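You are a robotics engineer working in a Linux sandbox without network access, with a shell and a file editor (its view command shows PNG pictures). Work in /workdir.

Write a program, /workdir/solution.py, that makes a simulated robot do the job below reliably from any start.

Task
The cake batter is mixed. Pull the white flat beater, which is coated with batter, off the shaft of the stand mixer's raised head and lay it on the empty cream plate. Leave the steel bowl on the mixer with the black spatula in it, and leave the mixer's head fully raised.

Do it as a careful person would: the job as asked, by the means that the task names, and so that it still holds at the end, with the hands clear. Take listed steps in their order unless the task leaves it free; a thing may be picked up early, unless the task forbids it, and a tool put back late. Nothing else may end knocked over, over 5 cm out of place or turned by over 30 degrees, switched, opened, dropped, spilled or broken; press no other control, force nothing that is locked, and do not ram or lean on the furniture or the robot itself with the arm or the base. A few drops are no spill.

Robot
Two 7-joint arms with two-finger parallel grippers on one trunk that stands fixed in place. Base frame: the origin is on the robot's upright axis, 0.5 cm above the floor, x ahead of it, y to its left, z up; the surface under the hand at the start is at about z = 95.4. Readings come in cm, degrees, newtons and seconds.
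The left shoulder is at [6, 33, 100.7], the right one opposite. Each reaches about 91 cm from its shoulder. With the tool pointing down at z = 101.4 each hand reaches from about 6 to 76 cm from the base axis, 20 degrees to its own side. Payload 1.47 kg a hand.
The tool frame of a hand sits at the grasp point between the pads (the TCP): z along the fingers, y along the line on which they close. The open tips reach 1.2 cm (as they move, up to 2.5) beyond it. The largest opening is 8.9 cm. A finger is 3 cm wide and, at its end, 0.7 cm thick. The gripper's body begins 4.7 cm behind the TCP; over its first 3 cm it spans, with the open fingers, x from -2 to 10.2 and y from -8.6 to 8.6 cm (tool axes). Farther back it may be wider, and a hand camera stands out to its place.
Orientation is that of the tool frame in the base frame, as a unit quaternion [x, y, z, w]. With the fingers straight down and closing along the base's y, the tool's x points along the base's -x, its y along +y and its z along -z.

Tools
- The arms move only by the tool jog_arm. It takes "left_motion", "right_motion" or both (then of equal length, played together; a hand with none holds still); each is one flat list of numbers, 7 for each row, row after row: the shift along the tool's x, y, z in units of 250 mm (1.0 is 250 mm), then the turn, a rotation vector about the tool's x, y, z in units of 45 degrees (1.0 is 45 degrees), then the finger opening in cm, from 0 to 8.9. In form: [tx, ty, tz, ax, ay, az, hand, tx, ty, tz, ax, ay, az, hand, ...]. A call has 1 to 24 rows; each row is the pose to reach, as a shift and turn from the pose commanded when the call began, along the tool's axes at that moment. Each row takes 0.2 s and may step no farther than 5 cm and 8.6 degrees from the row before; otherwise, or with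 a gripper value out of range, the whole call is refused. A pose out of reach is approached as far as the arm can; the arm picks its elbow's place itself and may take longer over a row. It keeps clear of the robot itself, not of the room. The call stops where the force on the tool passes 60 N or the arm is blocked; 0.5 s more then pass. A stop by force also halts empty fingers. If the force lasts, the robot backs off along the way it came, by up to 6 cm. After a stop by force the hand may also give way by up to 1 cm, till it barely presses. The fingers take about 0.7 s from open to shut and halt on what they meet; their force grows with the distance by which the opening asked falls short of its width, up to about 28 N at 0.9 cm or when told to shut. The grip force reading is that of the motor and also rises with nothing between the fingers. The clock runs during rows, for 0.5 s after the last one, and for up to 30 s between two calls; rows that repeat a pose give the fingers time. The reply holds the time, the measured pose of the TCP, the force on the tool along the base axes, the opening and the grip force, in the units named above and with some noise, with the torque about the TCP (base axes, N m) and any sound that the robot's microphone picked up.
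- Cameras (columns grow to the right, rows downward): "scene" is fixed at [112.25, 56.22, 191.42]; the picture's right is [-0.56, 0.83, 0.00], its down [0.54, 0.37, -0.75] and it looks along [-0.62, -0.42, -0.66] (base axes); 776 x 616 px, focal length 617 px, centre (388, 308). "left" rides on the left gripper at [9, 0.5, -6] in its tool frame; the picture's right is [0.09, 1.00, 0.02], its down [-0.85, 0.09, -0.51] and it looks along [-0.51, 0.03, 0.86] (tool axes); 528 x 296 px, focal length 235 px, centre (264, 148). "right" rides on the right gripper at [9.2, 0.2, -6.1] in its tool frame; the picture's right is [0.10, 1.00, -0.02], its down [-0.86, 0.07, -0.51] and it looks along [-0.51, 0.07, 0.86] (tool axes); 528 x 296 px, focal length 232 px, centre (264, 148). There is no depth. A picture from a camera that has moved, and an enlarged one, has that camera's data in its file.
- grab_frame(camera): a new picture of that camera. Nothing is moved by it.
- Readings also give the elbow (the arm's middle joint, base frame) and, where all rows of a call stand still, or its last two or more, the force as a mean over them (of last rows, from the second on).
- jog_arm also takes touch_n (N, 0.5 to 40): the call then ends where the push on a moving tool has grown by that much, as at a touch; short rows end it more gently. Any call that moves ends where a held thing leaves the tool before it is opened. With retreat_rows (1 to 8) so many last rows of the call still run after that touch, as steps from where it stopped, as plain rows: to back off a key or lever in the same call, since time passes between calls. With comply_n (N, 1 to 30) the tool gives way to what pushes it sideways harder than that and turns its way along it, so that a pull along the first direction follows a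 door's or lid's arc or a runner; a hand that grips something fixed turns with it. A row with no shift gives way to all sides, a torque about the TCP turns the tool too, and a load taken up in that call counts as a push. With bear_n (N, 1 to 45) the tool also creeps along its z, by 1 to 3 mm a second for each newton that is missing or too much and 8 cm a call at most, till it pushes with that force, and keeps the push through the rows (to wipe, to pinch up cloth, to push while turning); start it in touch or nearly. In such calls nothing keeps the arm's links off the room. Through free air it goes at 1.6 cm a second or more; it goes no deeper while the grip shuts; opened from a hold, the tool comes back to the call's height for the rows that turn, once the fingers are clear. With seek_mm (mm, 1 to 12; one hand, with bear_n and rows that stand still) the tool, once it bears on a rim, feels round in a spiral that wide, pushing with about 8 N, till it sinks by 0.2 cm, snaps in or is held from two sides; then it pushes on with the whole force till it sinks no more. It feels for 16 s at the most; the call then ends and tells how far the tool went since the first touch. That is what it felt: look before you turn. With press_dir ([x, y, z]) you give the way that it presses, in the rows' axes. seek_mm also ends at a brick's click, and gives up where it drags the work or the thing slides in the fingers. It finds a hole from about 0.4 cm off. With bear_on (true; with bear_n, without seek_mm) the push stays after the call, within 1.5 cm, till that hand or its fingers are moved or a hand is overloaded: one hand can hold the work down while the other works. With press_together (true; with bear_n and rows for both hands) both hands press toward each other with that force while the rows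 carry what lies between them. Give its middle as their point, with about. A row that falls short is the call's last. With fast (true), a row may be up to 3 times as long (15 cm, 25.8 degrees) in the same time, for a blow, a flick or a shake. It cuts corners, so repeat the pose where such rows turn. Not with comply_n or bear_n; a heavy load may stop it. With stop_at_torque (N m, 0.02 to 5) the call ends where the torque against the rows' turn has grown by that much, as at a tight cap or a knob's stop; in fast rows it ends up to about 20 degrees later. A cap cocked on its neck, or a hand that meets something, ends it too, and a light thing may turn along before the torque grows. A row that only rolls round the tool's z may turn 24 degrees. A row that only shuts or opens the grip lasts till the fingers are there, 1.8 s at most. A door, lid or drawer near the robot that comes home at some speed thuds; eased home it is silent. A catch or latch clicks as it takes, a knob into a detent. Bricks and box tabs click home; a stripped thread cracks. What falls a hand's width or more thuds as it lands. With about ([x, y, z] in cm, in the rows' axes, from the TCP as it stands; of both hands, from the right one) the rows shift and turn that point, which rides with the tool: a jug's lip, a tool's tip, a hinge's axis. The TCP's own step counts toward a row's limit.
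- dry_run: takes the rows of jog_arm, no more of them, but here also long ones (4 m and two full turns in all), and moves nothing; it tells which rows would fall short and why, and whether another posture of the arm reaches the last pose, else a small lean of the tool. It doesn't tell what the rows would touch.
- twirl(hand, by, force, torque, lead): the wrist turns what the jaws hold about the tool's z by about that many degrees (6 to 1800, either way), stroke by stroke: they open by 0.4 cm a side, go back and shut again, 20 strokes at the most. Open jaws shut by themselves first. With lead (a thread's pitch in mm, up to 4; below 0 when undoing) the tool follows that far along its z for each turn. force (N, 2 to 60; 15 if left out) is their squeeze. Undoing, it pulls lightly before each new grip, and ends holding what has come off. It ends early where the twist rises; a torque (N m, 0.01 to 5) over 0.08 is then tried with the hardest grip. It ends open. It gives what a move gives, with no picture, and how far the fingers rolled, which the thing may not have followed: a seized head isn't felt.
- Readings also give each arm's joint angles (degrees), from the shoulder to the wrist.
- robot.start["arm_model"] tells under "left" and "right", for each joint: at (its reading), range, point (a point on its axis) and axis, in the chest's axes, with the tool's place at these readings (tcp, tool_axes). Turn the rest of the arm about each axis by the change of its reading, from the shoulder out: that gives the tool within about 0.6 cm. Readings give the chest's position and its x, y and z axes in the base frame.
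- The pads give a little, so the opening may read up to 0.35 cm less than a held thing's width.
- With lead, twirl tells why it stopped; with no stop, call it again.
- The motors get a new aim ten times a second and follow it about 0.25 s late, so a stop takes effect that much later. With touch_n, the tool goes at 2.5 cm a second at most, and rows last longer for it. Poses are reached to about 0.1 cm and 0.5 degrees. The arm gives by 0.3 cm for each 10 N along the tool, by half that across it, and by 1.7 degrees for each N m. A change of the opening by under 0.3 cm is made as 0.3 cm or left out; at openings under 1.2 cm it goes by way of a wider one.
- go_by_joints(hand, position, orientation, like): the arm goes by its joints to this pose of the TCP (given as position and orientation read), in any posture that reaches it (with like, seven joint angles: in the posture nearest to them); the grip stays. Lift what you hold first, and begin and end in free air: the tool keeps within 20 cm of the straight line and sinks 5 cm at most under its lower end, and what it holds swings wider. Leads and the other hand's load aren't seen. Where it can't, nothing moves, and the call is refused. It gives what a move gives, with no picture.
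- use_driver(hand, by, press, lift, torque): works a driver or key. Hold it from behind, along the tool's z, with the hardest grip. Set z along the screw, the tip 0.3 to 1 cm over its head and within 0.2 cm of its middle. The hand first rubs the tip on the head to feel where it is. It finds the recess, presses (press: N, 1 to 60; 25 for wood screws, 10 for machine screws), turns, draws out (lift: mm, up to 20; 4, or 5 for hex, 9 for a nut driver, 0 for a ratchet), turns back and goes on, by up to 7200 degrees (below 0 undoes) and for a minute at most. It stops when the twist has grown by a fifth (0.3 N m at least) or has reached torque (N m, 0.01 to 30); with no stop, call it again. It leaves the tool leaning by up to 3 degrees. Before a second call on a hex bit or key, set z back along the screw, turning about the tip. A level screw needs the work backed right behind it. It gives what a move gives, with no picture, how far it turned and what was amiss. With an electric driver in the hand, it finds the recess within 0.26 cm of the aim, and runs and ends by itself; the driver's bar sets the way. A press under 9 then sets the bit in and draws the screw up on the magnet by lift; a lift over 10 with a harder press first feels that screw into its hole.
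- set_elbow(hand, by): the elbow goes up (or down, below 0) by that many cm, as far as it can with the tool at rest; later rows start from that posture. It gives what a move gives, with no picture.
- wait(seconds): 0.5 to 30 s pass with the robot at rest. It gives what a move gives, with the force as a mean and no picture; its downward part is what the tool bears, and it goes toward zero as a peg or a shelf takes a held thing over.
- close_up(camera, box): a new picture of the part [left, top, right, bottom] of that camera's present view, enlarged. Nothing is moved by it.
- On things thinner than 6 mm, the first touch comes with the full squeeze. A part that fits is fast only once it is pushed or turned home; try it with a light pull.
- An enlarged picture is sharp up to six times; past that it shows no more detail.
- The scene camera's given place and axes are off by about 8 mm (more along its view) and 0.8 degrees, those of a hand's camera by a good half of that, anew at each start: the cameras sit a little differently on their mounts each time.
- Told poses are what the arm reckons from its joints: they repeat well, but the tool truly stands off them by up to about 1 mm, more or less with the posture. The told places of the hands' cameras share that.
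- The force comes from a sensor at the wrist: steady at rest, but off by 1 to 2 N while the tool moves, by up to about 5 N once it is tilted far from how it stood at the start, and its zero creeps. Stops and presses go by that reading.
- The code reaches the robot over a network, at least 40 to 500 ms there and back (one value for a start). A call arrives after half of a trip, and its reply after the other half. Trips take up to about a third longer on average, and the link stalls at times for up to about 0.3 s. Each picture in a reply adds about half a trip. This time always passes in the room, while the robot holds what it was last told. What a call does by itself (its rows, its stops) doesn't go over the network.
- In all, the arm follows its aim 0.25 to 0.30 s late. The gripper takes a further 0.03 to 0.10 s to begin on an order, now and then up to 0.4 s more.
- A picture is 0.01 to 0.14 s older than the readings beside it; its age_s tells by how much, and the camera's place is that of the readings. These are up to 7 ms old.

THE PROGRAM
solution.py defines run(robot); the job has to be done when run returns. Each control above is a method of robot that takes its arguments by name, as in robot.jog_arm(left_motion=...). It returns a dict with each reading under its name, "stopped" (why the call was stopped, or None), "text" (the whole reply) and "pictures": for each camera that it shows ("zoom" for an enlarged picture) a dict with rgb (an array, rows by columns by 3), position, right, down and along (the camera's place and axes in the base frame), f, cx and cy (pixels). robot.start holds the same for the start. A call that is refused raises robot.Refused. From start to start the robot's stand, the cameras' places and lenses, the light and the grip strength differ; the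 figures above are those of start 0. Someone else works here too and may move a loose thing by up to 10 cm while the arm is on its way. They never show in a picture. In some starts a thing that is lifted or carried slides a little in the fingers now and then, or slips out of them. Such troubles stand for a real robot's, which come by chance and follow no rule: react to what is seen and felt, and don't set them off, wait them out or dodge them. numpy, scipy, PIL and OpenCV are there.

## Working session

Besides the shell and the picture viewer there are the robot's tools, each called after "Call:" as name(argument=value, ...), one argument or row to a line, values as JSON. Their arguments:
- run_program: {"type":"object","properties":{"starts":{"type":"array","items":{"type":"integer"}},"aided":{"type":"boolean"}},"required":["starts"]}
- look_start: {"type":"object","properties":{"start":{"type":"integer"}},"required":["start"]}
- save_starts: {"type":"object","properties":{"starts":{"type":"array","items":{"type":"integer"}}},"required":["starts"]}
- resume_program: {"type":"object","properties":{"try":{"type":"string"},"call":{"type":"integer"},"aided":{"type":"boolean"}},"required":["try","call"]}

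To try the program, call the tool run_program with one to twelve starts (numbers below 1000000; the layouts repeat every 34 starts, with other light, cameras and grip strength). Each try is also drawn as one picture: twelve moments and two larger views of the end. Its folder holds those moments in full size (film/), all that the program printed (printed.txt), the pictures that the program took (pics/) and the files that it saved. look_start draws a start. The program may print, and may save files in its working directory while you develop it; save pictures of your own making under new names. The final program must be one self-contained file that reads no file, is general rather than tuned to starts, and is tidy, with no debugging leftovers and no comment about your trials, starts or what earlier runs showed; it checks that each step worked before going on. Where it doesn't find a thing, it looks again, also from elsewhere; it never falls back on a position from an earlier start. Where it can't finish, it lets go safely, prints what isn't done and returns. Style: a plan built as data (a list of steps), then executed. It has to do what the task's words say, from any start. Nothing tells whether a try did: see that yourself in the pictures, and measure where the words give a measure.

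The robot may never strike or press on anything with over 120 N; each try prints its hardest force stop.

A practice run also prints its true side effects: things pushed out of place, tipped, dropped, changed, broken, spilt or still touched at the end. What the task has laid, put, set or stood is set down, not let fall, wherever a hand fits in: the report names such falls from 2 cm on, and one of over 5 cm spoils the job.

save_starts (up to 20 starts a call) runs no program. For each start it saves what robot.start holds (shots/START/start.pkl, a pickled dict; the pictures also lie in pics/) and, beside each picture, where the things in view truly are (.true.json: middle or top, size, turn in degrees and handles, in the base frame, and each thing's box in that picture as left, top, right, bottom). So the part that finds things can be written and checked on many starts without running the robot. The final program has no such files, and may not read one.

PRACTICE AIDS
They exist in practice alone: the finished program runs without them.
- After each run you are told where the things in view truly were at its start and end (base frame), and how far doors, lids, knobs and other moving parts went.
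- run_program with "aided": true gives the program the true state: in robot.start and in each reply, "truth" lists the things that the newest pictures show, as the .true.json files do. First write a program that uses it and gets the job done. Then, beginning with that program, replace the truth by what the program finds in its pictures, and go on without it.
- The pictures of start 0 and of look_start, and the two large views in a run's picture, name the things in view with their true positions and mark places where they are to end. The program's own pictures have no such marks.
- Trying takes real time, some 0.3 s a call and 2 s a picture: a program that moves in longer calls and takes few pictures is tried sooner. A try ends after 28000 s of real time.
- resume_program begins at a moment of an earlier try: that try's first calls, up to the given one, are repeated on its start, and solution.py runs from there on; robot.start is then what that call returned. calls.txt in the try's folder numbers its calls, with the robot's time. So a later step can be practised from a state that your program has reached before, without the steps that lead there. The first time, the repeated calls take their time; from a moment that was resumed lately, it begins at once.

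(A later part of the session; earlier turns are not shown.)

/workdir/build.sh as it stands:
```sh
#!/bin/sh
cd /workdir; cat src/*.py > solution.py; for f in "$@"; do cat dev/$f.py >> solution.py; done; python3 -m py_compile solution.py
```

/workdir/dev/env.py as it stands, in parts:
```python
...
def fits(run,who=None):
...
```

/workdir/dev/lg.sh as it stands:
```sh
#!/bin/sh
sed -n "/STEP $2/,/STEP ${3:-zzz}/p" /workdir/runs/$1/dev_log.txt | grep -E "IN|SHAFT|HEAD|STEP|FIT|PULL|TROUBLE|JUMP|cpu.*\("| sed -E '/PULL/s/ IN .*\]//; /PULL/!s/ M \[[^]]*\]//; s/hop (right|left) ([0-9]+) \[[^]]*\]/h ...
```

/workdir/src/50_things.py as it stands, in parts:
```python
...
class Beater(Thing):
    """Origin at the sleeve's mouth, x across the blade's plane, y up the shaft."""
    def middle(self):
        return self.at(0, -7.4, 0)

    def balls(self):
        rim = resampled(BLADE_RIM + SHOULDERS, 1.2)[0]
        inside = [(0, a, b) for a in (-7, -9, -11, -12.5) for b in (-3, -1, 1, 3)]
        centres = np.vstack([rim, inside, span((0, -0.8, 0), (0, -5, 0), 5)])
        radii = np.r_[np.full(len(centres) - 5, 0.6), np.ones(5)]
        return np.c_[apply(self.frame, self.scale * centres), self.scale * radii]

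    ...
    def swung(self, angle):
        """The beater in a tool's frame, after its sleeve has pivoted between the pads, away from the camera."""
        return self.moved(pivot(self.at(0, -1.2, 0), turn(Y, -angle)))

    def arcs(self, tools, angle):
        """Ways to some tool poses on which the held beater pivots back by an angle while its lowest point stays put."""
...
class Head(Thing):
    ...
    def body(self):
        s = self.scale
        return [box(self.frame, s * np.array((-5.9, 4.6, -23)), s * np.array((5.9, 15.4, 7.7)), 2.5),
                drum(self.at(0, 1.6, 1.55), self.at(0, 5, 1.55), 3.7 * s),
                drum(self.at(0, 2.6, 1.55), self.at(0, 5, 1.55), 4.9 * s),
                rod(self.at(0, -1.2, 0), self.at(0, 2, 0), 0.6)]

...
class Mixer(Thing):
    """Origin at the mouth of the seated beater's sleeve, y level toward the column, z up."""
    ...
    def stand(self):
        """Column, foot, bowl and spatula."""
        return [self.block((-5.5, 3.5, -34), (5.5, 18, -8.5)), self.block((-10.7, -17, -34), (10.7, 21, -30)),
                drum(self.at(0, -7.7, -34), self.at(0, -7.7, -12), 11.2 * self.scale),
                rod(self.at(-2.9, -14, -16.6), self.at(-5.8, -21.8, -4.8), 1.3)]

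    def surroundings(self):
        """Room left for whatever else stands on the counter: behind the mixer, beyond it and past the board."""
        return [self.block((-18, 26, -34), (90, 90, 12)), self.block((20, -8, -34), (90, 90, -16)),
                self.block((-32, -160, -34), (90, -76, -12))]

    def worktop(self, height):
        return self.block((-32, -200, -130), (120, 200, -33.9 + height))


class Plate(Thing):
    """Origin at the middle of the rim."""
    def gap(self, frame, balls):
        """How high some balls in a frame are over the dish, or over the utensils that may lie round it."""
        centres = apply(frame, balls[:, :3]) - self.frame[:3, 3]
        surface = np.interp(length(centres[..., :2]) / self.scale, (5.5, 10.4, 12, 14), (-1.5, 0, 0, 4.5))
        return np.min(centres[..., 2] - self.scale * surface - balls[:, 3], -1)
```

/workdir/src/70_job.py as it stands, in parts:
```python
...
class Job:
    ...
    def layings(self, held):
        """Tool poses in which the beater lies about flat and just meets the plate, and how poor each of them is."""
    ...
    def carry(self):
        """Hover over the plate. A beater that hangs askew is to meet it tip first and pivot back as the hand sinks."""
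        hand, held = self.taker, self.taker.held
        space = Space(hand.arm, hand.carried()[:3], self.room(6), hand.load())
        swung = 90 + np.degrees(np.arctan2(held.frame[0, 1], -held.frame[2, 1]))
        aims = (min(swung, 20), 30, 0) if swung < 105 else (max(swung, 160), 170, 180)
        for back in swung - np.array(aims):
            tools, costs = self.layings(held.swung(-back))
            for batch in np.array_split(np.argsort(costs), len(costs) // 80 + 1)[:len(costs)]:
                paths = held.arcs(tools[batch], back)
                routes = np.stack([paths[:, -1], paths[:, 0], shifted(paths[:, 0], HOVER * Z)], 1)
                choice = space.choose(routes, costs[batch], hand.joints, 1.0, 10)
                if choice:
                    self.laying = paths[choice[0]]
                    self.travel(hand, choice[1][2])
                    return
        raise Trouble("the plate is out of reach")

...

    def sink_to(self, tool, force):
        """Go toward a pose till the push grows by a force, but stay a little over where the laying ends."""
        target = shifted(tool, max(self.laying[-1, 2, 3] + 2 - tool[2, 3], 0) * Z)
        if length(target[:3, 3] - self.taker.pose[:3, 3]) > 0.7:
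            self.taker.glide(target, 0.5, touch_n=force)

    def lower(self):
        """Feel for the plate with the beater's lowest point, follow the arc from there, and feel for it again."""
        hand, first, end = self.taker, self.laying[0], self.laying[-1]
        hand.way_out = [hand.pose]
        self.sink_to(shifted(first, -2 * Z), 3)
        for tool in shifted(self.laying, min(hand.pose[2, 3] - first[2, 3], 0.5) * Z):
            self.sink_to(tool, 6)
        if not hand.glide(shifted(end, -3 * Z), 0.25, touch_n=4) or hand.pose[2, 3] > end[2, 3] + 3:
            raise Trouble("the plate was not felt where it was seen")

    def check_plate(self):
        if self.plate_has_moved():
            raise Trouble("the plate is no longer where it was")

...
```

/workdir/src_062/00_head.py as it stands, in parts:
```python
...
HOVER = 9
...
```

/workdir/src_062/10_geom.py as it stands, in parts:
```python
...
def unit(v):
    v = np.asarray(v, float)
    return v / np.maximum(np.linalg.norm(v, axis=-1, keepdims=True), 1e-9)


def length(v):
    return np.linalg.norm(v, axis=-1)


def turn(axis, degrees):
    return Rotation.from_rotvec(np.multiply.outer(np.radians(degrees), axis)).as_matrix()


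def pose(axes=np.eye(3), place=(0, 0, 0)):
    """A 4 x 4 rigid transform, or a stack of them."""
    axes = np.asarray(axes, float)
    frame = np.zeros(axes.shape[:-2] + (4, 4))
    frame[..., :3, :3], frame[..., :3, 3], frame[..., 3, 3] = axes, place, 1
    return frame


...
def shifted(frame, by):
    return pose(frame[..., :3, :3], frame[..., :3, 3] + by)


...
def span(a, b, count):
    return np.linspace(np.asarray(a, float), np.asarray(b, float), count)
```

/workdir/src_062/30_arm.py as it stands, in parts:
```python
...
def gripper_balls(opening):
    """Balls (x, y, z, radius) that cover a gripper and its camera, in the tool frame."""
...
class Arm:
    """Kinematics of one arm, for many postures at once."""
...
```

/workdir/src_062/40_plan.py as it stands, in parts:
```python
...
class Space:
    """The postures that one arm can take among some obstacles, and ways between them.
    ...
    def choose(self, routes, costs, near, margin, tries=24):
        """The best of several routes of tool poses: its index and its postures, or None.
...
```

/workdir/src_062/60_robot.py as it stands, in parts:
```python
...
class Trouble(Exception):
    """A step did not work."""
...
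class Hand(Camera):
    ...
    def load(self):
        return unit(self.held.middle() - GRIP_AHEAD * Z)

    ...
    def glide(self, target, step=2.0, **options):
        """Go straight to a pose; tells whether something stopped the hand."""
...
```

Call:
resume_program(
  try="056_start3470",
  call=99,
  aided=true,
)

```text
start 3470: the program ran to its end; ended at 189 s after 50 calls; force stops 0; side effects: none; picture: runs/065_start3470/film.png
truly, at the start (base frame, cm): flat beater middle [76.1, 27.4, 126.0], turned 50.0 degrees; cream side plate middle [80.6, -9.0, 98.3], turned 51.0 degrees; vanilla bottle cap middle [54.9, -62.6, 114.7], turned 176.0 degrees; vanilla bottle middle [54.9, -62.6, 105.6], turned 176.0 degrees; wire whisk middle [69.9, -31.2, 99.0], turned 69.0 degrees
truly, at the end (base frame, cm): flat beater middle [81.0, -11.3, 99.1], turned -56.0 degrees; cream side plate middle [80.9, -8.6, 98.3], turned 48.0 degrees; vanilla bottle cap middle [54.9, -62.6, 114.7], turned 176.0 degrees; rubber spatula middle [73.4, 19.6, 113.5], turned -109.0 degrees; plastic chopping board middle [72.7, -14.5, 96.7], turned 85.0 degrees; wire whisk middle [69.9, -31.2, 99.0], turned 69.0 degrees; vanilla bottle middle [54.9, -62.6, 105.6], turned 176.0 degrees; steel mixing bowl middle [76.1, 26.0, 108.6], turned 84.0 degrees; beater shaft middle [75.9, 34.3, 130.5], turned to -0.6 degrees (shut 0.0, open 360.0)
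truly, parts that move: beater shaft turns from 0 (shut) to 360 (open) degrees: -0.6 at the start, -0.6 to -0.6 on the way, -0.6 at the end; mixer gear hub turns from 0 (shut) to 360 (open) degrees: -0.3 at the start, -0.3 to -0.3 on the way, -0.3 at the end
done: the beater lies on the plate
```

Call:
resume_program(
  try="062_start6833",
  call=102,
  aided=true,
)

```text
start 6833: the program ran to its end; ended at 203 s after 69 calls; force stops 0; side effects: none; picture: runs/066_start6833/film.png
truly, at the start (base frame, cm): flat beater middle [67.6, 20.9, 128.6], turned 50.0 degrees; cream side plate middle [73.4, -15.2, 100.3], turned 12.0 degrees; mixer head middle [67.0, 39.9, 132.0], turned to 57.0 degrees (shut 0.0, open 57.0); beater shaft middle [67.4, 27.9, 133.1], turned to -0.0 degrees (shut 0.0, open 360.0); mixer gear hub middle [67.4, 28.9, 135.7], turned to -0.0 degrees (shut 0.0, open 360.0); striped dish cloth middle [52.7, 53.8, 98.4], its own corners [[59.4, 45.3, 98.2], [59.6, 45.9, 98.3], [59.3, 46.0, 98.5], [58.7, 45.6, 98.7]], 26% lying open; rubber spatula middle [64.9, 12.8, 115.8], turned -109.0 degrees; wire whisk middle [63.2, -41.7, 100.8], turned 75.0 degrees; stand mixer middle [67.3, 29.4, 110.5], turned 92.0 degrees; steel mixing bowl middle [67.7, 19.4, 110.9], turned 84.0 degrees; plastic chopping board middle [64.4, -21.9, 98.7], turned 85.0 degrees; vanilla bottle cap middle [55.5, -67.5, 117.0], turned 149.0 degrees; mixer speed dial middle [74.6, 41.0, 133.8], turned to -0.0 degrees (shut 0.0, open 180.0); vanilla bottle middle [55.5, -67.5, 107.7], turned 149.0 degrees
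truly, at the end (base frame, cm): flat beater middle [75.5, -13.9, 100.9], turned -62.0 degrees; cream side plate middle [75.3, -12.5, 100.3], turned 27.0 degrees; rubber spatula middle [64.9, 12.8, 115.8], turned -109.0 degrees; plastic chopping board middle [64.4, -21.9, 98.7], turned 85.0 degrees; steel mixing bowl middle [67.7, 19.4, 110.9], turned 84.0 degrees; beater shaft middle [67.4, 27.9, 133.1], turned to 0.3 degrees (shut 0.0, open 360.0); mixer gear hub middle [67.4, 28.9, 135.7], turned to 0.1 degrees (shut 0.0, open 360.0); vanilla bottle cap middle [55.5, -67.5, 117.0], turned 149.0 degrees
truly, parts that move: mixer head turns from 0 (shut) to 57 (open) degrees: 57 at the start, 56.7 to 57 on the way, 57 at the end; beater shaft turns from 0 (shut) to 360 (open) degrees: -0 at the start, -3.4 to 0.4 on the way, 0.3 at the end; mixer gear hub turns from 0 (shut) to 360 (open) degrees: -0 at the start, -1.4 to 0.2 on the way, 0.1 at the end; mixer speed dial turns from 0 (shut) to 180 (open) degrees: -0 at the start, -0 to -0 on the way, 0 at the end
could not see that the plate is under it: the plate is no longer where it was
done: the beater lies on the plate
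```

```bash
cd /workdir && for r in 065_start3470 066_start6833; do grep "FIT   pitch" runs/$r/dev_log.txt; dev/lg.sh $r "lower it" "find the beater"; done
```

```text
  FIT   pitch -97 roll 17 grip at [ 1.41 -0.07 -0.48]
  FIT   pitch -98 roll 17 grip at [ 1.51 -0.06 -0.53]
STEP lower it onto the plate t 144.6
    17 l [74.38, -3.74, 110.29] F [0.4, 0.0, -2.1] w 1.92 24.8 IN [ 0.7 -0.   8.1] g [-0.3 -0.7  0.7] stopped in row 21 (left hand): the for
    18 l [73.14, -5.89, 109.61] F [-0.5, 0.1, 1.9] w 1.95 25.4 IN [1.8 0.  8.2] g [-0.3 -0.7  0.7]
    19 l [72.37, -8.26, 108.24] F [-0.1, -0.9, 2.0] w 1.95 25.1 IN [3.2 0.1 7.9] g [-0.3 -0.7  0.7]
    20 l [72.19, -10.26, 106.73] F [-0.3, -1.1, 2.1] w 1.95 25.0 IN [4.5 0.1 7.4] g [-0.3 -0.7  0.7]
    21 l [72.58, -11.96, 104.91] F [0.3, -1.2, 1.2] w 2.0 25.3 IN [5.4 0.1 6.6] g [-0.3 -0.7  0.7]
    22 l [73.24, -13.22, 104.55] F [0.0, 0.7, -1.1] w 1.95 24.9 IN [5.7 0.  6.4] g [-0.3 -0.6  0.7]
    23 l [74.21, -13.8, 104.73] F [0.4, 0.1, -2.7] w 1.95 25.1 IN [5.7 0.  6.4] g [-0.2 -0.7  0.7]
    24 l [74.18, -13.81, 104.02] F [0.8, 0.0, -2.9] w 2.0 24.9 IN [5.8 0.1 6.2] g [-0.3 -0.7  0.7] stopped in row 5 (left hand): the force o
STEP see that the plate is under it t 165.5
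  FIT spot_plate [0.22 0.45 0.79] [ 0.02  0.12 -0.15] s 1.010
STEP let go of it t 165.5
    28 l [74.19, -13.86, 104.48] F [0.4, 0.0, -0.4] w 3.04 0.0 IN [ 4.2 -1.2  7.9] g [-0.2 -0.7  0.7]
STEP find the beater t 172.9
  FIT   pitch -104 roll 23 grip at [ 1.53 -0.99 -0.64]
  FIT   pitch -104 roll 22 grip at [ 1.52 -0.94 -0.64]
  FIT   pitch -33 roll 51 grip at [ 0.43  0.33 -0.33]
  FIT   pitch -34 roll 50 grip at [ 0.37  0.38 -0.27]
STEP lower it onto the plate t 135.8
    18 l [67.55, -8.0, 112.47] F [0.5, -0.7, 0.7] w 2.05 19.5 IN [-0.1 -0.1  7.7] g [-0.1 -0.7  0.7] stopped in row 19 (left hand): the forc
    19 l [66.13, -10.3, 112.23] F [1.0, 0.3, 1.8] w 2.05 20.4 IN [ 0.  -0.   7.7] g [-0.1 -0.7  0.7]
  TROUBLE? MOVED cream side plate [72.9, -16.5, 100.3] [74.1, -15.1, 100.3] t 147.8
    20 l [65.19, -12.96, 110.87] F [1.1, -0.6, 0.7] w 2.05 19.4 IN [2.2 0.1 7.8] g [-0.1 -0.7  0.7]
    21 l [64.95, -15.4, 109.92] F [0.6, -0.3, -0.8] w 2.01 20.2 IN [ 3.4 -0.1  7.5] g [-0.1 -0.7  0.7]
  TROUBLE? MOVED cream side plate [74.1, -15.1, 100.3] [74.9, -15.0, 100.3] t 152.2
    22 l [65.23, -17.83, 108.36] F [0.6, -0.4, 1.1] w 2.01 19.9 IN [4.6 0.1 7. ] g [-0.1 -0.7  0.7]
  TROUBLE? MOVED cream side plate [74.9, -15.0, 100.3] [75.8, -14.2, 100.3] t 154.0
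    23 l [66.08, -19.62, 106.49] F [0.7, -0.4, 1.0] w 2.01 19.6 IN [5.7 0.1 6.2] g [-0.1 -0.7  0.7]
    24 l [67.34, -20.59, 106.53] F [0.2, 0.2, -0.6] w 2.01 19.5 IN [5.8 0.  6.1] g [-0.1 -0.7  0.7]
  TROUBLE? MOVED cream side plate [75.8, -14.2, 100.3] [75.3, -12.6, 100.3] t 158.4
    25 l [67.33, -20.56, 104.27] F [0.7, 0.2, 1.5] w 2.01 20.1 IN [6.8 0.1 4.8] g [-0.1 -0.7  0.7] stopped in row 12 (left hand): the force 
STEP see that the plate is under it t 158.4
  FIT spot_plate [0.14 0.38 0.78] [ 0.33 -0.06 -0.54] s 1.016
  TROUBLE the plate is no longer where it was
    29 l [67.67, -8.05, 120.8] F [0.8, -0.2, -1.2] w 2.01 19.8 IN [6.9 0.  4.9] g [-0.1 -0.7  0.7]
STEP see how the beater is held t 164.5
  FIT measure_held [0.41 0.12 0.46] [-0.06  0.02 -0.12] tilt -0.7 yaw 0.6
  FIT   pitch -33 roll 51 grip at [ 0.43  0.33 -0.33]
STEP make way t 164.5
STEP carry the beater to the plate t 169.3
   . 36 hop 1 [68.57, -14.26, 114.32] 2.01 IN [ 6.8 -0.   4.9] g [-0.2 -0.6  0.8]
STEP line it up t 170.6
  FIT measure_held [0.39 0.16 0.49] [-0.01 -0.08 -0.17] tilt -0.2 yaw -0.1
  FIT   pitch -34 roll 50 grip at [ 0.37  0.38 -0.27]
  FIT spot_plate [0.3  0.69 0.73] [ 0.29  0.31 -0.54] s 1.016
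STEP lower it onto the plate t 171.6
    45 l [68.63, -14.23, 105.6] F [0.8, -0.5, 0.4] w 2.01 20.1 IN [6.8 0.1 4.9] g [-0.2 -0.6  0.8]
    46 l [68.5, -14.91, 105.48] F [1.5, -0.7, -1.2] w 2.01 20.2 IN [ 6.8 -0.   4.7] g [-0.2 -0.6  0.8]
    47 l [68.3, -15.55, 105.57] F [1.1, 0.1, -1.3] w 2.01 19.8 IN [ 6.9 -0.   4.8] g [-0.2 -0.6  0.8]
    48 l [68.22, -16.19, 105.48] F [0.6, 0.2, -1.8] w 2.01 19.7 IN [ 6.8 -0.1  4.8] g [-0.2 -0.6  0.8]
    49 l [68.2, -16.4, 103.94] F [1.3, -0.2, 0.0] w 1.98 19.8 IN [7.1 0.  4.4] g [-0.2 -0.6  0.8] stopped in row 9 (left hand): the force on
STEP see that the plate is under it t 185.6
  FIT spot_plate [0.18 0.46 0.75] [ 0.28  0.34 -0.54] s 1.016
STEP let go of it t 185.6
    53 l [68.25, -16.33, 104.17] F [2.1, 0.0, 1.0] w 3.0 0.0 IN [ 6.5 -0.3  5.5] g [-0.2 -0.6  0.8]
    54 l [66.1, -14.82, 107.1] F [1.0, -0.4, 0.8] w 3.0 0.0 IN [ 6.4 -0.3  9.3] g [-0.2 -0.6  0.8]
STEP find the beater t 193.1
```

```bash
cd /workdir && python - <<'E'
p='src/70_job.py'; t=open(p).read()
a=t.index('    def sink_to(self'); b=t.index('    def check_plate(self):')
t=t[:a]+'''    def lower(self):
        """Feel for the plate with the beater's lowest point, follow the arc from there, and feel for it again."""
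        hand, first, end = self.taker, self.laying[0], self.laying[-1]
        hand.way_out = [hand.pose]
        hand.glide(shifted(first, 2 * Z), 0.5, touch_n=6)
        hand.glide(shifted(first, -2 * Z), 0.25, touch_n=3)
        for tool in shifted(self.laying, span((hand.pose - first)[:3, 3], 0.3 * Z, len(self.laying))):
            if length((tool - hand.pose)[:2, 3]) > 0.7:
                hand.glide(tool, 0.3, touch_n=7)
        if not hand.glide(shifted(end, -3 * Z), 0.25, touch_n=4) or hand.pose[2, 3] > end[2, 3] + 3:
            raise Trouble("the plate was not felt where it was seen")

'''+t[b:]
t=t.replace('''            tools, costs = self.layings(held.swung(-back))
''','''            tools, costs = self.layings(held.swung(-back))
            costs += 6 * np.abs(back * tools[:, 2, 1])  # it pivots best about a level axis
''')
open(p,'w').write(t)
E
./build.sh wrap res3
```

```text
(no output)
```

Call:
resume_program(
  try="056_start3470",
  call=99,
  aided=true,
)

```text
start 3470: the program ran to its end; ended at 189 s after 43 calls; force stops 0; side effects: none; picture: runs/067_start3470/film.png
truly, at the start (base frame, cm): flat beater middle [76.1, 27.4, 126.0], turned 50.0 degrees; cream side plate middle [80.6, -9.0, 98.3], turned 51.0 degrees; vanilla bottle cap middle [54.9, -62.6, 114.7], turned 176.0 degrees; vanilla bottle middle [54.9, -62.6, 105.6], turned 176.0 degrees; wire whisk middle [69.9, -31.2, 99.0], turned 69.0 degrees
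truly, at the end (base frame, cm): flat beater middle [80.9, -9.7, 98.8], turned -47.0 degrees; cream side plate middle [80.6, -8.7, 98.3], turned 45.0 degrees; plastic chopping board middle [72.7, -14.5, 96.7], turned 85.0 degrees; rubber spatula middle [73.4, 19.6, 113.5], turned -109.0 degrees; vanilla bottle cap middle [54.9, -62.6, 114.7], turned 176.0 degrees; wire whisk middle [69.9, -31.2, 99.0], turned 69.0 degrees; steel mixing bowl middle [76.1, 26.0, 108.6], turned 84.0 degrees; vanilla bottle middle [54.9, -62.6, 105.6], turned 176.0 degrees; beater shaft middle [75.9, 34.3, 130.5], turned to -0.6 degrees (shut 0.0, open 360.0)
truly, parts that move: beater shaft turns from 0 (shut) to 360 (open) degrees: -0.6 at the start, -0.6 to -0.6 on the way, -0.6 at the end; mixer gear hub turns from 0 (shut) to 360 (open) degrees: -0.3 at the start, -0.3 to -0.3 on the way, -0.3 at the end
done: the beater lies on the plate
```

Call:
resume_program(
  try="062_start6833",
  call=102,
  aided=true,
)

```text
start 6833: the program ran to its end; ended at 218 s after 82 calls; force stops 0; side effects: none; picture: runs/068_start6833/film.png
truly, at the start (base frame, cm): flat beater middle [67.6, 20.9, 128.6], turned 50.0 degrees; cream side plate middle [73.4, -15.2, 100.3], turned 12.0 degrees; mixer head middle [67.0, 39.9, 132.0], turned to 57.0 degrees (shut 0.0, open 57.0); beater shaft middle [67.4, 27.9, 133.1], turned to -0.0 degrees (shut 0.0, open 360.0); mixer gear hub middle [67.4, 28.9, 135.7], turned to -0.0 degrees (shut 0.0, open 360.0); striped dish cloth middle [52.7, 53.8, 98.4], its own corners [[59.4, 45.3, 98.2], [59.6, 45.9, 98.3], [59.3, 46.0, 98.5], [58.7, 45.6, 98.7]], 26% lying open; rubber spatula middle [64.9, 12.8, 115.8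], turned -109.0 degrees; wire whisk middle [63.2, -41.7, 100.8], turned 75.0 degrees; stand mixer middle [67.3, 29.4, 110.5], turned 92.0 degrees; steel mixing bowl middle [67.7, 19.4, 110.9], turned 84.0 degrees; plastic chopping board middle [64.4, -21.9, 98.7], turned 85.0 degrees; vanilla bottle cap middle [55.5, -67.5, 117.0], turned 149.0 degrees; mixer speed dial middle [74.6, 41.0, 133.8], turned to -0.0 degrees (shut 0.0, open 180.0); vanilla bottle middle [55.5, -67.5, 107.7], turned 149.0 degrees
truly, at the end (base frame, cm): flat beater middle [76.4, -15.2, 100.9], turned -61.0 degrees; cream side plate middle [76.2, -13.9, 100.3], turned 9.0 degrees; rubber spatula middle [64.9, 12.8, 115.8], turned -109.0 degrees; plastic chopping board middle [64.4, -21.9, 98.7], turned 85.0 degrees; steel mixing bowl middle [67.7, 19.4, 110.9], turned 84.0 degrees; beater shaft middle [67.4, 27.9, 133.1], turned to 0.3 degrees (shut 0.0, open 360.0); mixer gear hub middle [67.4, 28.9, 135.7], turned to 0.1 degrees (shut 0.0, open 360.0); vanilla bottle cap middle [55.5, -67.5, 117.0], turned 149.0 degrees
truly, parts that move: mixer head turns from 0 (shut) to 57 (open) degrees: 57 at the start, 57 to 57 on the way, 57 at the end; beater shaft turns from 0 (shut) to 360 (open) degrees: -0 at the start, -0 to 0.3 on the way, 0.3 at the end; mixer gear hub turns from 0 (shut) to 360 (open) degrees: -0 at the start, -0 to 0.1 on the way, 0.1 at the end; mixer speed dial turns from 0 (shut) to 180 (open) degrees: -0 at the start, -0 to -0 on the way, -0 at the end
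could not see that the plate is under it: the plate is no longer where it was
done: the beater lies on the plate
```

```bash
cd /workdir && for r in $(ls runs | tail -2); do echo $r; grep "FIT   pitch" runs/$r/dev_log.txt; dev/lg.sh $r "lower it" "find the beater"; done
```

```text
067_start3470
  FIT   pitch -97 roll 17 grip at [ 1.4  -0.07 -0.49]
  FIT   pitch -97 roll 17 grip at [ 1.51 -0.03 -0.5 ]
STEP lower it onto the plate t 145.5
    17 l [74.41, -3.72, 112.74] F [0.2, 0.2, -2.5] w 1.92 25.2 IN [0.7 0.  8.2] g [-0.3 -0.7  0.7]
    18 l [74.46, -3.64, 110.29] F [0.7, 0.0, -1.8] w 1.92 24.8 IN [0.7 0.  8.1] g [-0.3 -0.7  0.7] stopped in row 13 (left hand): the force 
    19 l [73.22, -5.84, 109.63] F [1.1, 0.5, -0.7] w 1.95 24.7 IN [ 1.8 -0.   8.2] g [-0.3 -0.7  0.7]
    20 l [72.46, -8.22, 108.52] F [0.3, 0.1, 0.5] w 1.95 24.5 IN [3.1 0.1 7.9] g [-0.3 -0.7  0.7]
    21 l [72.3, -10.22, 107.13] F [0.5, 0.2, -0.2] w 1.95 25.0 IN [ 4.3 -0.   7.5] g [-0.3 -0.7  0.7]
    22 l [72.53, -12.08, 105.54] F [-0.1, -0.3, -0.2] w 1.95 25.0 IN [5.4 0.  6.7] g [-0.3 -0.7  0.7]
    23 l [73.2, -13.16, 104.11] F [-0.2, -0.6, 1.3] w 1.95 24.7 IN [6.1 0.  5.9] g [-0.3 -0.7  0.7]
    24 l [74.22, -13.82, 102.96] F [-0.7, -0.2, 2.0] w 1.95 24.9 IN [ 6.6 -0.   5.1] g [-0.3 -0.6  0.7]
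    25 l [74.27, -13.84, 101.91] F [1.0, -0.7, 1.0] w 1.95 24.9 IN [6.9 0.1 4.5] g [-0.3 -0.7  0.7] stopped in row 8 (left hand): the force 
STEP see that the plate is under it t 172.6
  FIT spot_plate [0.14 0.32 0.77] [ 0.06  0.12 -0.15] s 1.010
STEP let go of it t 172.6
    29 l [74.31, -13.91, 102.19] F [1.0, -0.3, 0.7] w 2.88 0.1 IN [ 6.  -0.9  6.1] g [-0.2 -0.7  0.7]
    30 l [71.64, -13.06, 105.06] F [0.4, 0.1, -0.4] w 2.91 0.1 IN [ 6.  -0.9 10. ] g [-0.2 -0.7  0.7]
STEP find the beater t 179.8
068_start6833
  FIT   pitch -104 roll 23 grip at [ 1.54 -0.97 -0.61]
  FIT   pitch -102 roll 23 grip at [ 1.48 -0.85 -0.69]
  FIT   pitch -38 roll 48 grip at [ 0.72  0.48 -0.56]
  FIT   pitch -46 roll 45 grip at [ 0.76  0.41 -0.65]
  FIT   pitch -46 roll 45 grip at [ 0.8   0.37 -0.7 ]
STEP lower it onto the plate t 134.7
    17 l [67.6, -8.03, 114.12] F [1.0, -0.1, -1.6] w 2.01 20.0 IN [ 0.2 -0.3  7.9] g [-0.1 -0.7  0.7]
    18 l [67.52, -7.94, 112.39] F [1.5, -0.8, 0.5] w 2.01 20.0 IN [ 0.2 -0.3  7.9] g [-0.1 -0.7  0.7] stopped in row 10 (left hand): the for
    19 l [66.15, -10.37, 111.96] F [1.4, 0.1, 0.6] w 2.01 20.1 IN [ 1.5 -0.1  8. ] g [-0.1 -0.7  0.7]
  TROUBLE? MOVED cream side plate [73.7, -14.9, 100.3] [73.8, -16.2, 100.3] t 149.4
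    20 l [65.25, -12.99, 111.07] F [0.6, -0.3, 1.9] w 2.01 20.6 IN [2.4 0.1 7.9] g [-0.1 -0.7  0.7]
  TROUBLE? MOVED cream side plate [73.8, -16.2, 100.3] [74.2, -15.6, 100.3] t 152.0
    21 l [64.93, -15.43, 109.6] F [1.1, -0.5, 0.2] w 2.01 20.1 IN [ 4.  -0.   7.5] g [-0.1 -0.7  0.7]
    22 l [65.19, -17.74, 108.13] F [0.5, 0.2, 0.2] w 1.98 20.5 IN [5. 0. 7.] g [-0.1 -0.7  0.7]
  TROUBLE? MOVED cream side plate [74.2, -15.6, 100.3] [75.3, -15.2, 100.3] t 157.9
    23 l [66.08, -19.62, 106.42] F [0.3, -0.6, 2.0] w 1.98 19.9 IN [6.  0.1 6.2] g [-0.1 -0.7  0.7]
  TROUBLE? MOVED cream side plate [75.3, -15.2, 100.3] [76.2, -14.0, 100.3] t 160.0
    24 l [67.37, -20.45, 104.65] F [1.5, -0.1, 0.9] w 2.01 20.2 IN [6.9 0.2 5. ] g [-0.1 -0.7  0.7]
    25 l [67.31, -20.58, 104.27] F [0.7, -0.7, 1.6] w 2.01 19.8 IN [7.  0.2 4.9] g [-0.1 -0.7  0.7] stopped in row 5 (left hand): the force 
STEP see that the plate is under it t 161.6
  FIT spot_plate [0.17 0.51 0.85] [ 0.33  0.12 -0.64] s 1.016
  TROUBLE the plate is no longer where it was
    29 l [67.67, -7.8, 121.14] F [0.8, -0.3, -1.8] w 1.98 19.6 IN [6.7 0.  5.2] g [-0.1 -0.7  0.7]
STEP see how the beater is held t 167.7
  FIT measure_held [0.37 0.07 0.46] [-0.25 -0.12 -0.07] tilt 0.3 yaw 0.4
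  FIT   pitch -38 roll 48 grip at [ 0.72  0.48 -0.56]
STEP make way t 167.7
STEP carry the beater to the plate t 172.4
   . 36 hop 1 [68.02, -14.28, 115.4] 1.98 IN [ 6.2 -0.1  6. ] g [-0.1 -0.7  0.7]
STEP line it up t 173.7
  FIT measure_held [0.38 0.13 0.51] [-0.07 -0.11 -0.18] tilt -0.0 yaw -0.7
  FIT   pitch -46 roll 45 grip at [ 0.76  0.41 -0.65]
  FIT spot_plate [0.31 0.79 0.81] [ 0.32  0.21 -0.54] s 1.016
   . 45 hop 0 [68.14, -12.96, 116.67] 1.98 IN [ 6.2 -0.1  6. ] g [-0.1 -0.7  0.7]
  FIT measure_held [0.38 0.11 0.46] [-0.16 -0.03 -0.18] tilt -0.0 yaw -0.9
  FIT   pitch -46 roll 45 grip at [ 0.8   0.37 -0.7 ]
  FIT spot_plate [0.42 0.86 0.78] [ 0.32  0.17 -0.54] s 1.016
STEP lower it onto the plate t 180.7
    54 l [68.09, -12.93, 109.74] F [1.4, -0.5, -1.3] w 1.98 20.6 IN [ 6.2 -0.1  5.9] g [-0.1 -0.7  0.7]
    55 l [68.15, -12.91, 106.92] F [1.6, -0.5, -0.8] w 1.98 20.1 IN [ 6.2 -0.   5.9] g [-0.1 -0.7  0.7] stopped in row 14 (left hand): the f
    56 l [68.04, -13.67, 106.55] F [1.4, -0.2, -0.1] w 1.98 20.8 IN [ 6.3 -0.   5.9] g [-0.1 -0.7  0.7]
    57 l [68.19, -14.58, 106.05] F [1.0, -0.7, 1.0] w 1.98 19.6 IN [6.5 0.  5.7] g [-0.1 -0.7  0.7]
    58 l [68.23, -15.29, 105.47] F [1.6, -0.2, 0.4] w 1.98 19.8 IN [ 6.8 -0.   5.3] g [-0.1 -0.7  0.7]
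    59 l [68.26, -16.08, 104.96] F [0.9, -0.4, 0.8] w 1.98 19.4 IN [ 6.9 -0.   5.1] g [-0.1 -0.7  0.7]
    60 l [68.51, -16.8, 104.38] F [1.8, -1.1, 1.4] w 1.98 19.3 IN [7.2 0.  4.6] g [-0.1 -0.7  0.7]
    61 l [68.73, -17.51, 104.02] F [1.7, -0.1, 2.8] w 1.98 20.0 IN [7.4 0.  4.4] g [-0.1 -0.7  0.7]
    62 l [68.76, -17.61, 104.0] F [1.6, -0.2, 2.1] w 1.98 19.5 IN [7.3 0.  4.4] g [-0.1 -0.7  0.7] stopped in row 4 (left hand): the force o
STEP see that the plate is under it t 201.5
  FIT spot_plate [0.22 0.51 0.84] [ 0.28  0.24 -0.54] s 1.016
STEP let go of it t 201.5
    66 l [68.8, -17.57, 104.3] F [2.3, -0.4, 2.4] w 3.0 0.2 IN [ 6.7 -0.4  5.8] g [-0.1 -0.7  0.7]
    67 l [66.55, -15.78, 107.04] F [1.5, -0.7, 0.6] w 3.0 0.2 IN [ 6.5 -0.4  9.6] g [-0.1 -0.7  0.7]
STEP find the beater t 208.3
```

```bash
cd /workdir && cat dev/env.py; cat > dev/aims.py <<'E'
exec(open('/workdir/dev/env.py').read())
for d,base,s in (('068_start6833','063_start6833',6833),('067_start3470','056_start3470',3470)):
    start=pickle.load(open(f'/workdir/shots/{s}/start.pkl','rb')); arm=Arm(start,'left')
    f=fits(d,'measure_held')[0]; P=tool(f['readings'],'left'); held=Beater(np.linalg.inv(P)@f['result'][0],f['result'][1])
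    m=Mixer(*fits(base,'find_mixer')[-1]['result'][:2]); plate=Plate(*fits(base,'spot_plate')[0]['result'][:2])
    room=m.head.body()+m.stand()+m.surroundings()+[m.worktop(6)]
    space=Space(arm,gripper_balls(2)[:3],room)
    swung = 90 + np.degrees(np.arctan2(held.frame[0, 1], -held.frame[2, 1])); print(d,swung)
    inward = unit((arm.points[0] - plate.place) * (1, 1, 0))
    for aim in (20,30,40,50):
        back=swung-aim; h=held.swung(-back)
        heading, nod, bank, short = np.transpose(list(product(range(0, 360, 15), (0, 6), (-24, -12, 0, 12, 24), (0, 1.5, 3))))
        axes = turn(Z, heading) @ turn(X, nod) @ turn(Y, bank + 90 * np.sign(h.frame[2, 0]))
        tools = pose(axes, plate.place + np.outer(short, inward)) @ np.linalg.inv(pose(h.frame[:3, :3], h.middle()))
        sink = np.minimum(plate.gap(tools, h.balls()), plate.gap(tools, gripper_balls(2 * h.scale + 1)))
        fall = np.maximum(0.4 * plate.scale - sink, 0); tools=shifted(tools, np.outer(-sink, Z))
        for b in (-24,-12,0,12,24):
            k=np.flatnonzero((bank==b)&(fall<3.5)&(tools[:, :3, 2] @ inward < 0.3))
            if not len(k): continue
            paths=held.arcs(tools[k],back); routes=np.stack([paths[:, -1], paths[:, 0], shifted(paths[:, 0], HOVER * Z)], 1)
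            c=space.choose(routes,(60*fall+40*short)[k],np.array(f['readings']['left_joint angles']),1.0,10)
            if c: i=k[c[0]]; print('  aim',aim,'bank',b,'head',heading[i],'nod',nod[i],'short',short[i],'fall %.1f'%fall[i],'lean %.2f'%tools[i,2,1],'elbow',c[1][:,3].round())
E
python dev/aims.py
```

```text
import glob,sys
for f in sorted(glob.glob('/workdir/src/*.py')): exec(compile(open(f).read(),f,'exec'))
_keep=dict(globals())
exec(open('/workdir/dev/lib.py').read())
globals().update(_keep)
sys.path.insert(0,'/workdir/dev'); from tab import load,ALL; from mont import mont; from PIL import Image
np.set_printoptions(precision=2,suppress=True,linewidth=160)
def rect(c,o,ex,ey,xr,yr,px=30,grid=1):
    xs=np.arange(xr[0],xr[1],1/px); ys=np.arange(yr[1],yr[0],-1/px)
    P=o+xs[None,:,None]*ex+ys[:,None,None]*ey; uv=(proj(c,P)-0.5).astype(np.float32)
    im=cv2.remap(c['rgb'],uv[...,0],uv[...,1],cv2.INTER_LINEAR); g=im.copy()
    for x in range(int(xr[0]),int(xr[1])+1):
        if x%grid==0: cv2.line(g,(int((x-xr[0])*px),0),(int((x-xr[0])*px),9999),(255,0,0) if x%(5*grid)==0 else (0,0,255),1)
    for y in range(int(yr[0]),int(yr[1])+1):
        if y%grid==0: cv2.line(g,(0,int((yr[1]-y)*px)),(9999,int((yr[1]-y)*px)),(255,0,0) if y%(5*grid)==0 else (0,0,255),1)
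    im=cv2.addWeighted(im,.7,g,.3,0)
    for x in range(int(xr[0]),int(xr[1])+1):
        if x%grid==0: cv2.putText(im,str(x),(int((x-xr[0])*px),im.shape[0]-4),0,0.35,(255,255,0))
    for y in range(int(yr[0]),int(yr[1])+1):
        if y%grid==0: cv2.putText(im,str(y),(0,int((yr[1]-y)*px)),0,0.35,(255,255,0))
    return Image.fromarray(im)
def draw(v,out,F,s,im=None,col=(255,0,0),k=1):
    if im is None: im=cv2.resize(v.rgb,None,fx=k,fy=k,interpolation=cv2.INTER_CUBIC)
    P=apply(F,s*out[:,:3]); n=unit(np.cross(P-v.frame[:3,3],out[:,3:6]@F[:3,:3].T)); sd=np.sign(np.sum(n*(out[:,6:9]@F[:3,:3].T),1,keepdims=True))
    for q in v.project(P+sd*n*s*out[:,9:])*k: cv2.circle(im,tuple(int(x) for x in np.clip(q,-99,9999)),1,col,-1)
    return im
def mkview(d):
    v=View.__new__(View); v.__dict__.update(d); v.fields={}; return v
def fits(run,who=None):
    out=[]
    for d in sorted(glob.glob(f'/workdir/runs/{run}')):
        try: L=pickle.load(open(d+'/fits.pkl','rb'))
        except Exception: continue
        for f in L:
            if who is None or who in f['who']:
                f['run']=d.split('/')[-1]; f['views']=[mkview(v) for v in f['views']]; out.append(f)
    return out
def tool(r,h='right'): return pose(Rotation.from_quat(r[h+'_orientation']).as_matrix(),r[h+'_position'])
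def drawballs(v,C,R,k=2,col=(255,0,0),im=None):
    if im is None: im=cv2.resize(v.rgb,None,fx=k,fy=k,interpolation=cv2.INTER_CUBIC)
    for c,r in zip(C,R):
        d=(c-v.frame[:3,3])@v.frame[:3,2]
        if d>3: cv2.circle(im,tuple(int(x) for x in v.project(c)*k),int(r*v.f/d*k),col,1)
    return im
class Dummy:
    class Refused(Exception): pass
def truejob(s):
    r=Dummy(); r.start,T=load(s); j=Job(r)
    c,M,u,sc=truth_frame(T)
    j.mixer=Mixer(pose(M,c+7.5*sc*u),sc); j.beater=j.mixer.seated; j.head=j.mixer.head
    p=T['cream side plate']; j.plate=Plate(pose(place=[*p['centre'][:2],p['foot_top_z'][1]]),p['size'][0]/21)
    return j,T
068_start6833 103.82695559081907
  aim 20 bank 24 head 135.0 nod 6.0 short 0.0 fall 2.6 lean 0.72 elbow [62. 84. 67.]
  aim 30 bank 12 head 120.0 nod 0.0 short 0.0 fall 2.5 lean 0.57 elbow [65. 67. 37.]
  aim 30 bank 24 head 120.0 nod 6.0 short 0.0 fall 2.6 lean 0.72 elbow [76. 86. 71.]
  aim 40 bank 12 head 105.0 nod 6.0 short 0.0 fall 2.1 lean 0.56 elbow [77. 71. 47.]
067_start3470 96.54406474997222
  aim 20 bank 24 head 135.0 nod 0.0 short 0.0 fall 2.5 lean 0.65 elbow [54. 70. 46.]
  aim 30 bank 24 head 120.0 nod 6.0 short 0.0 fall 2.5 lean 0.65 elbow [65. 69. 47.]
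  aim 40 bank 12 head 90.0 nod 0.0 short 0.0 fall 3.3 lean 0.48 elbow [81. 65. 39.]
  aim 50 bank 0 head 90.0 nod 6.0 short 3.0 fall 3.1 lean 0.29 elbow [87. 67. 40.]
```

```bash
cd /workdir && sed -i '/it pivots best about a level axis/d' src/70_job.py && ./build.sh wrap
```

```text
(no output)
```

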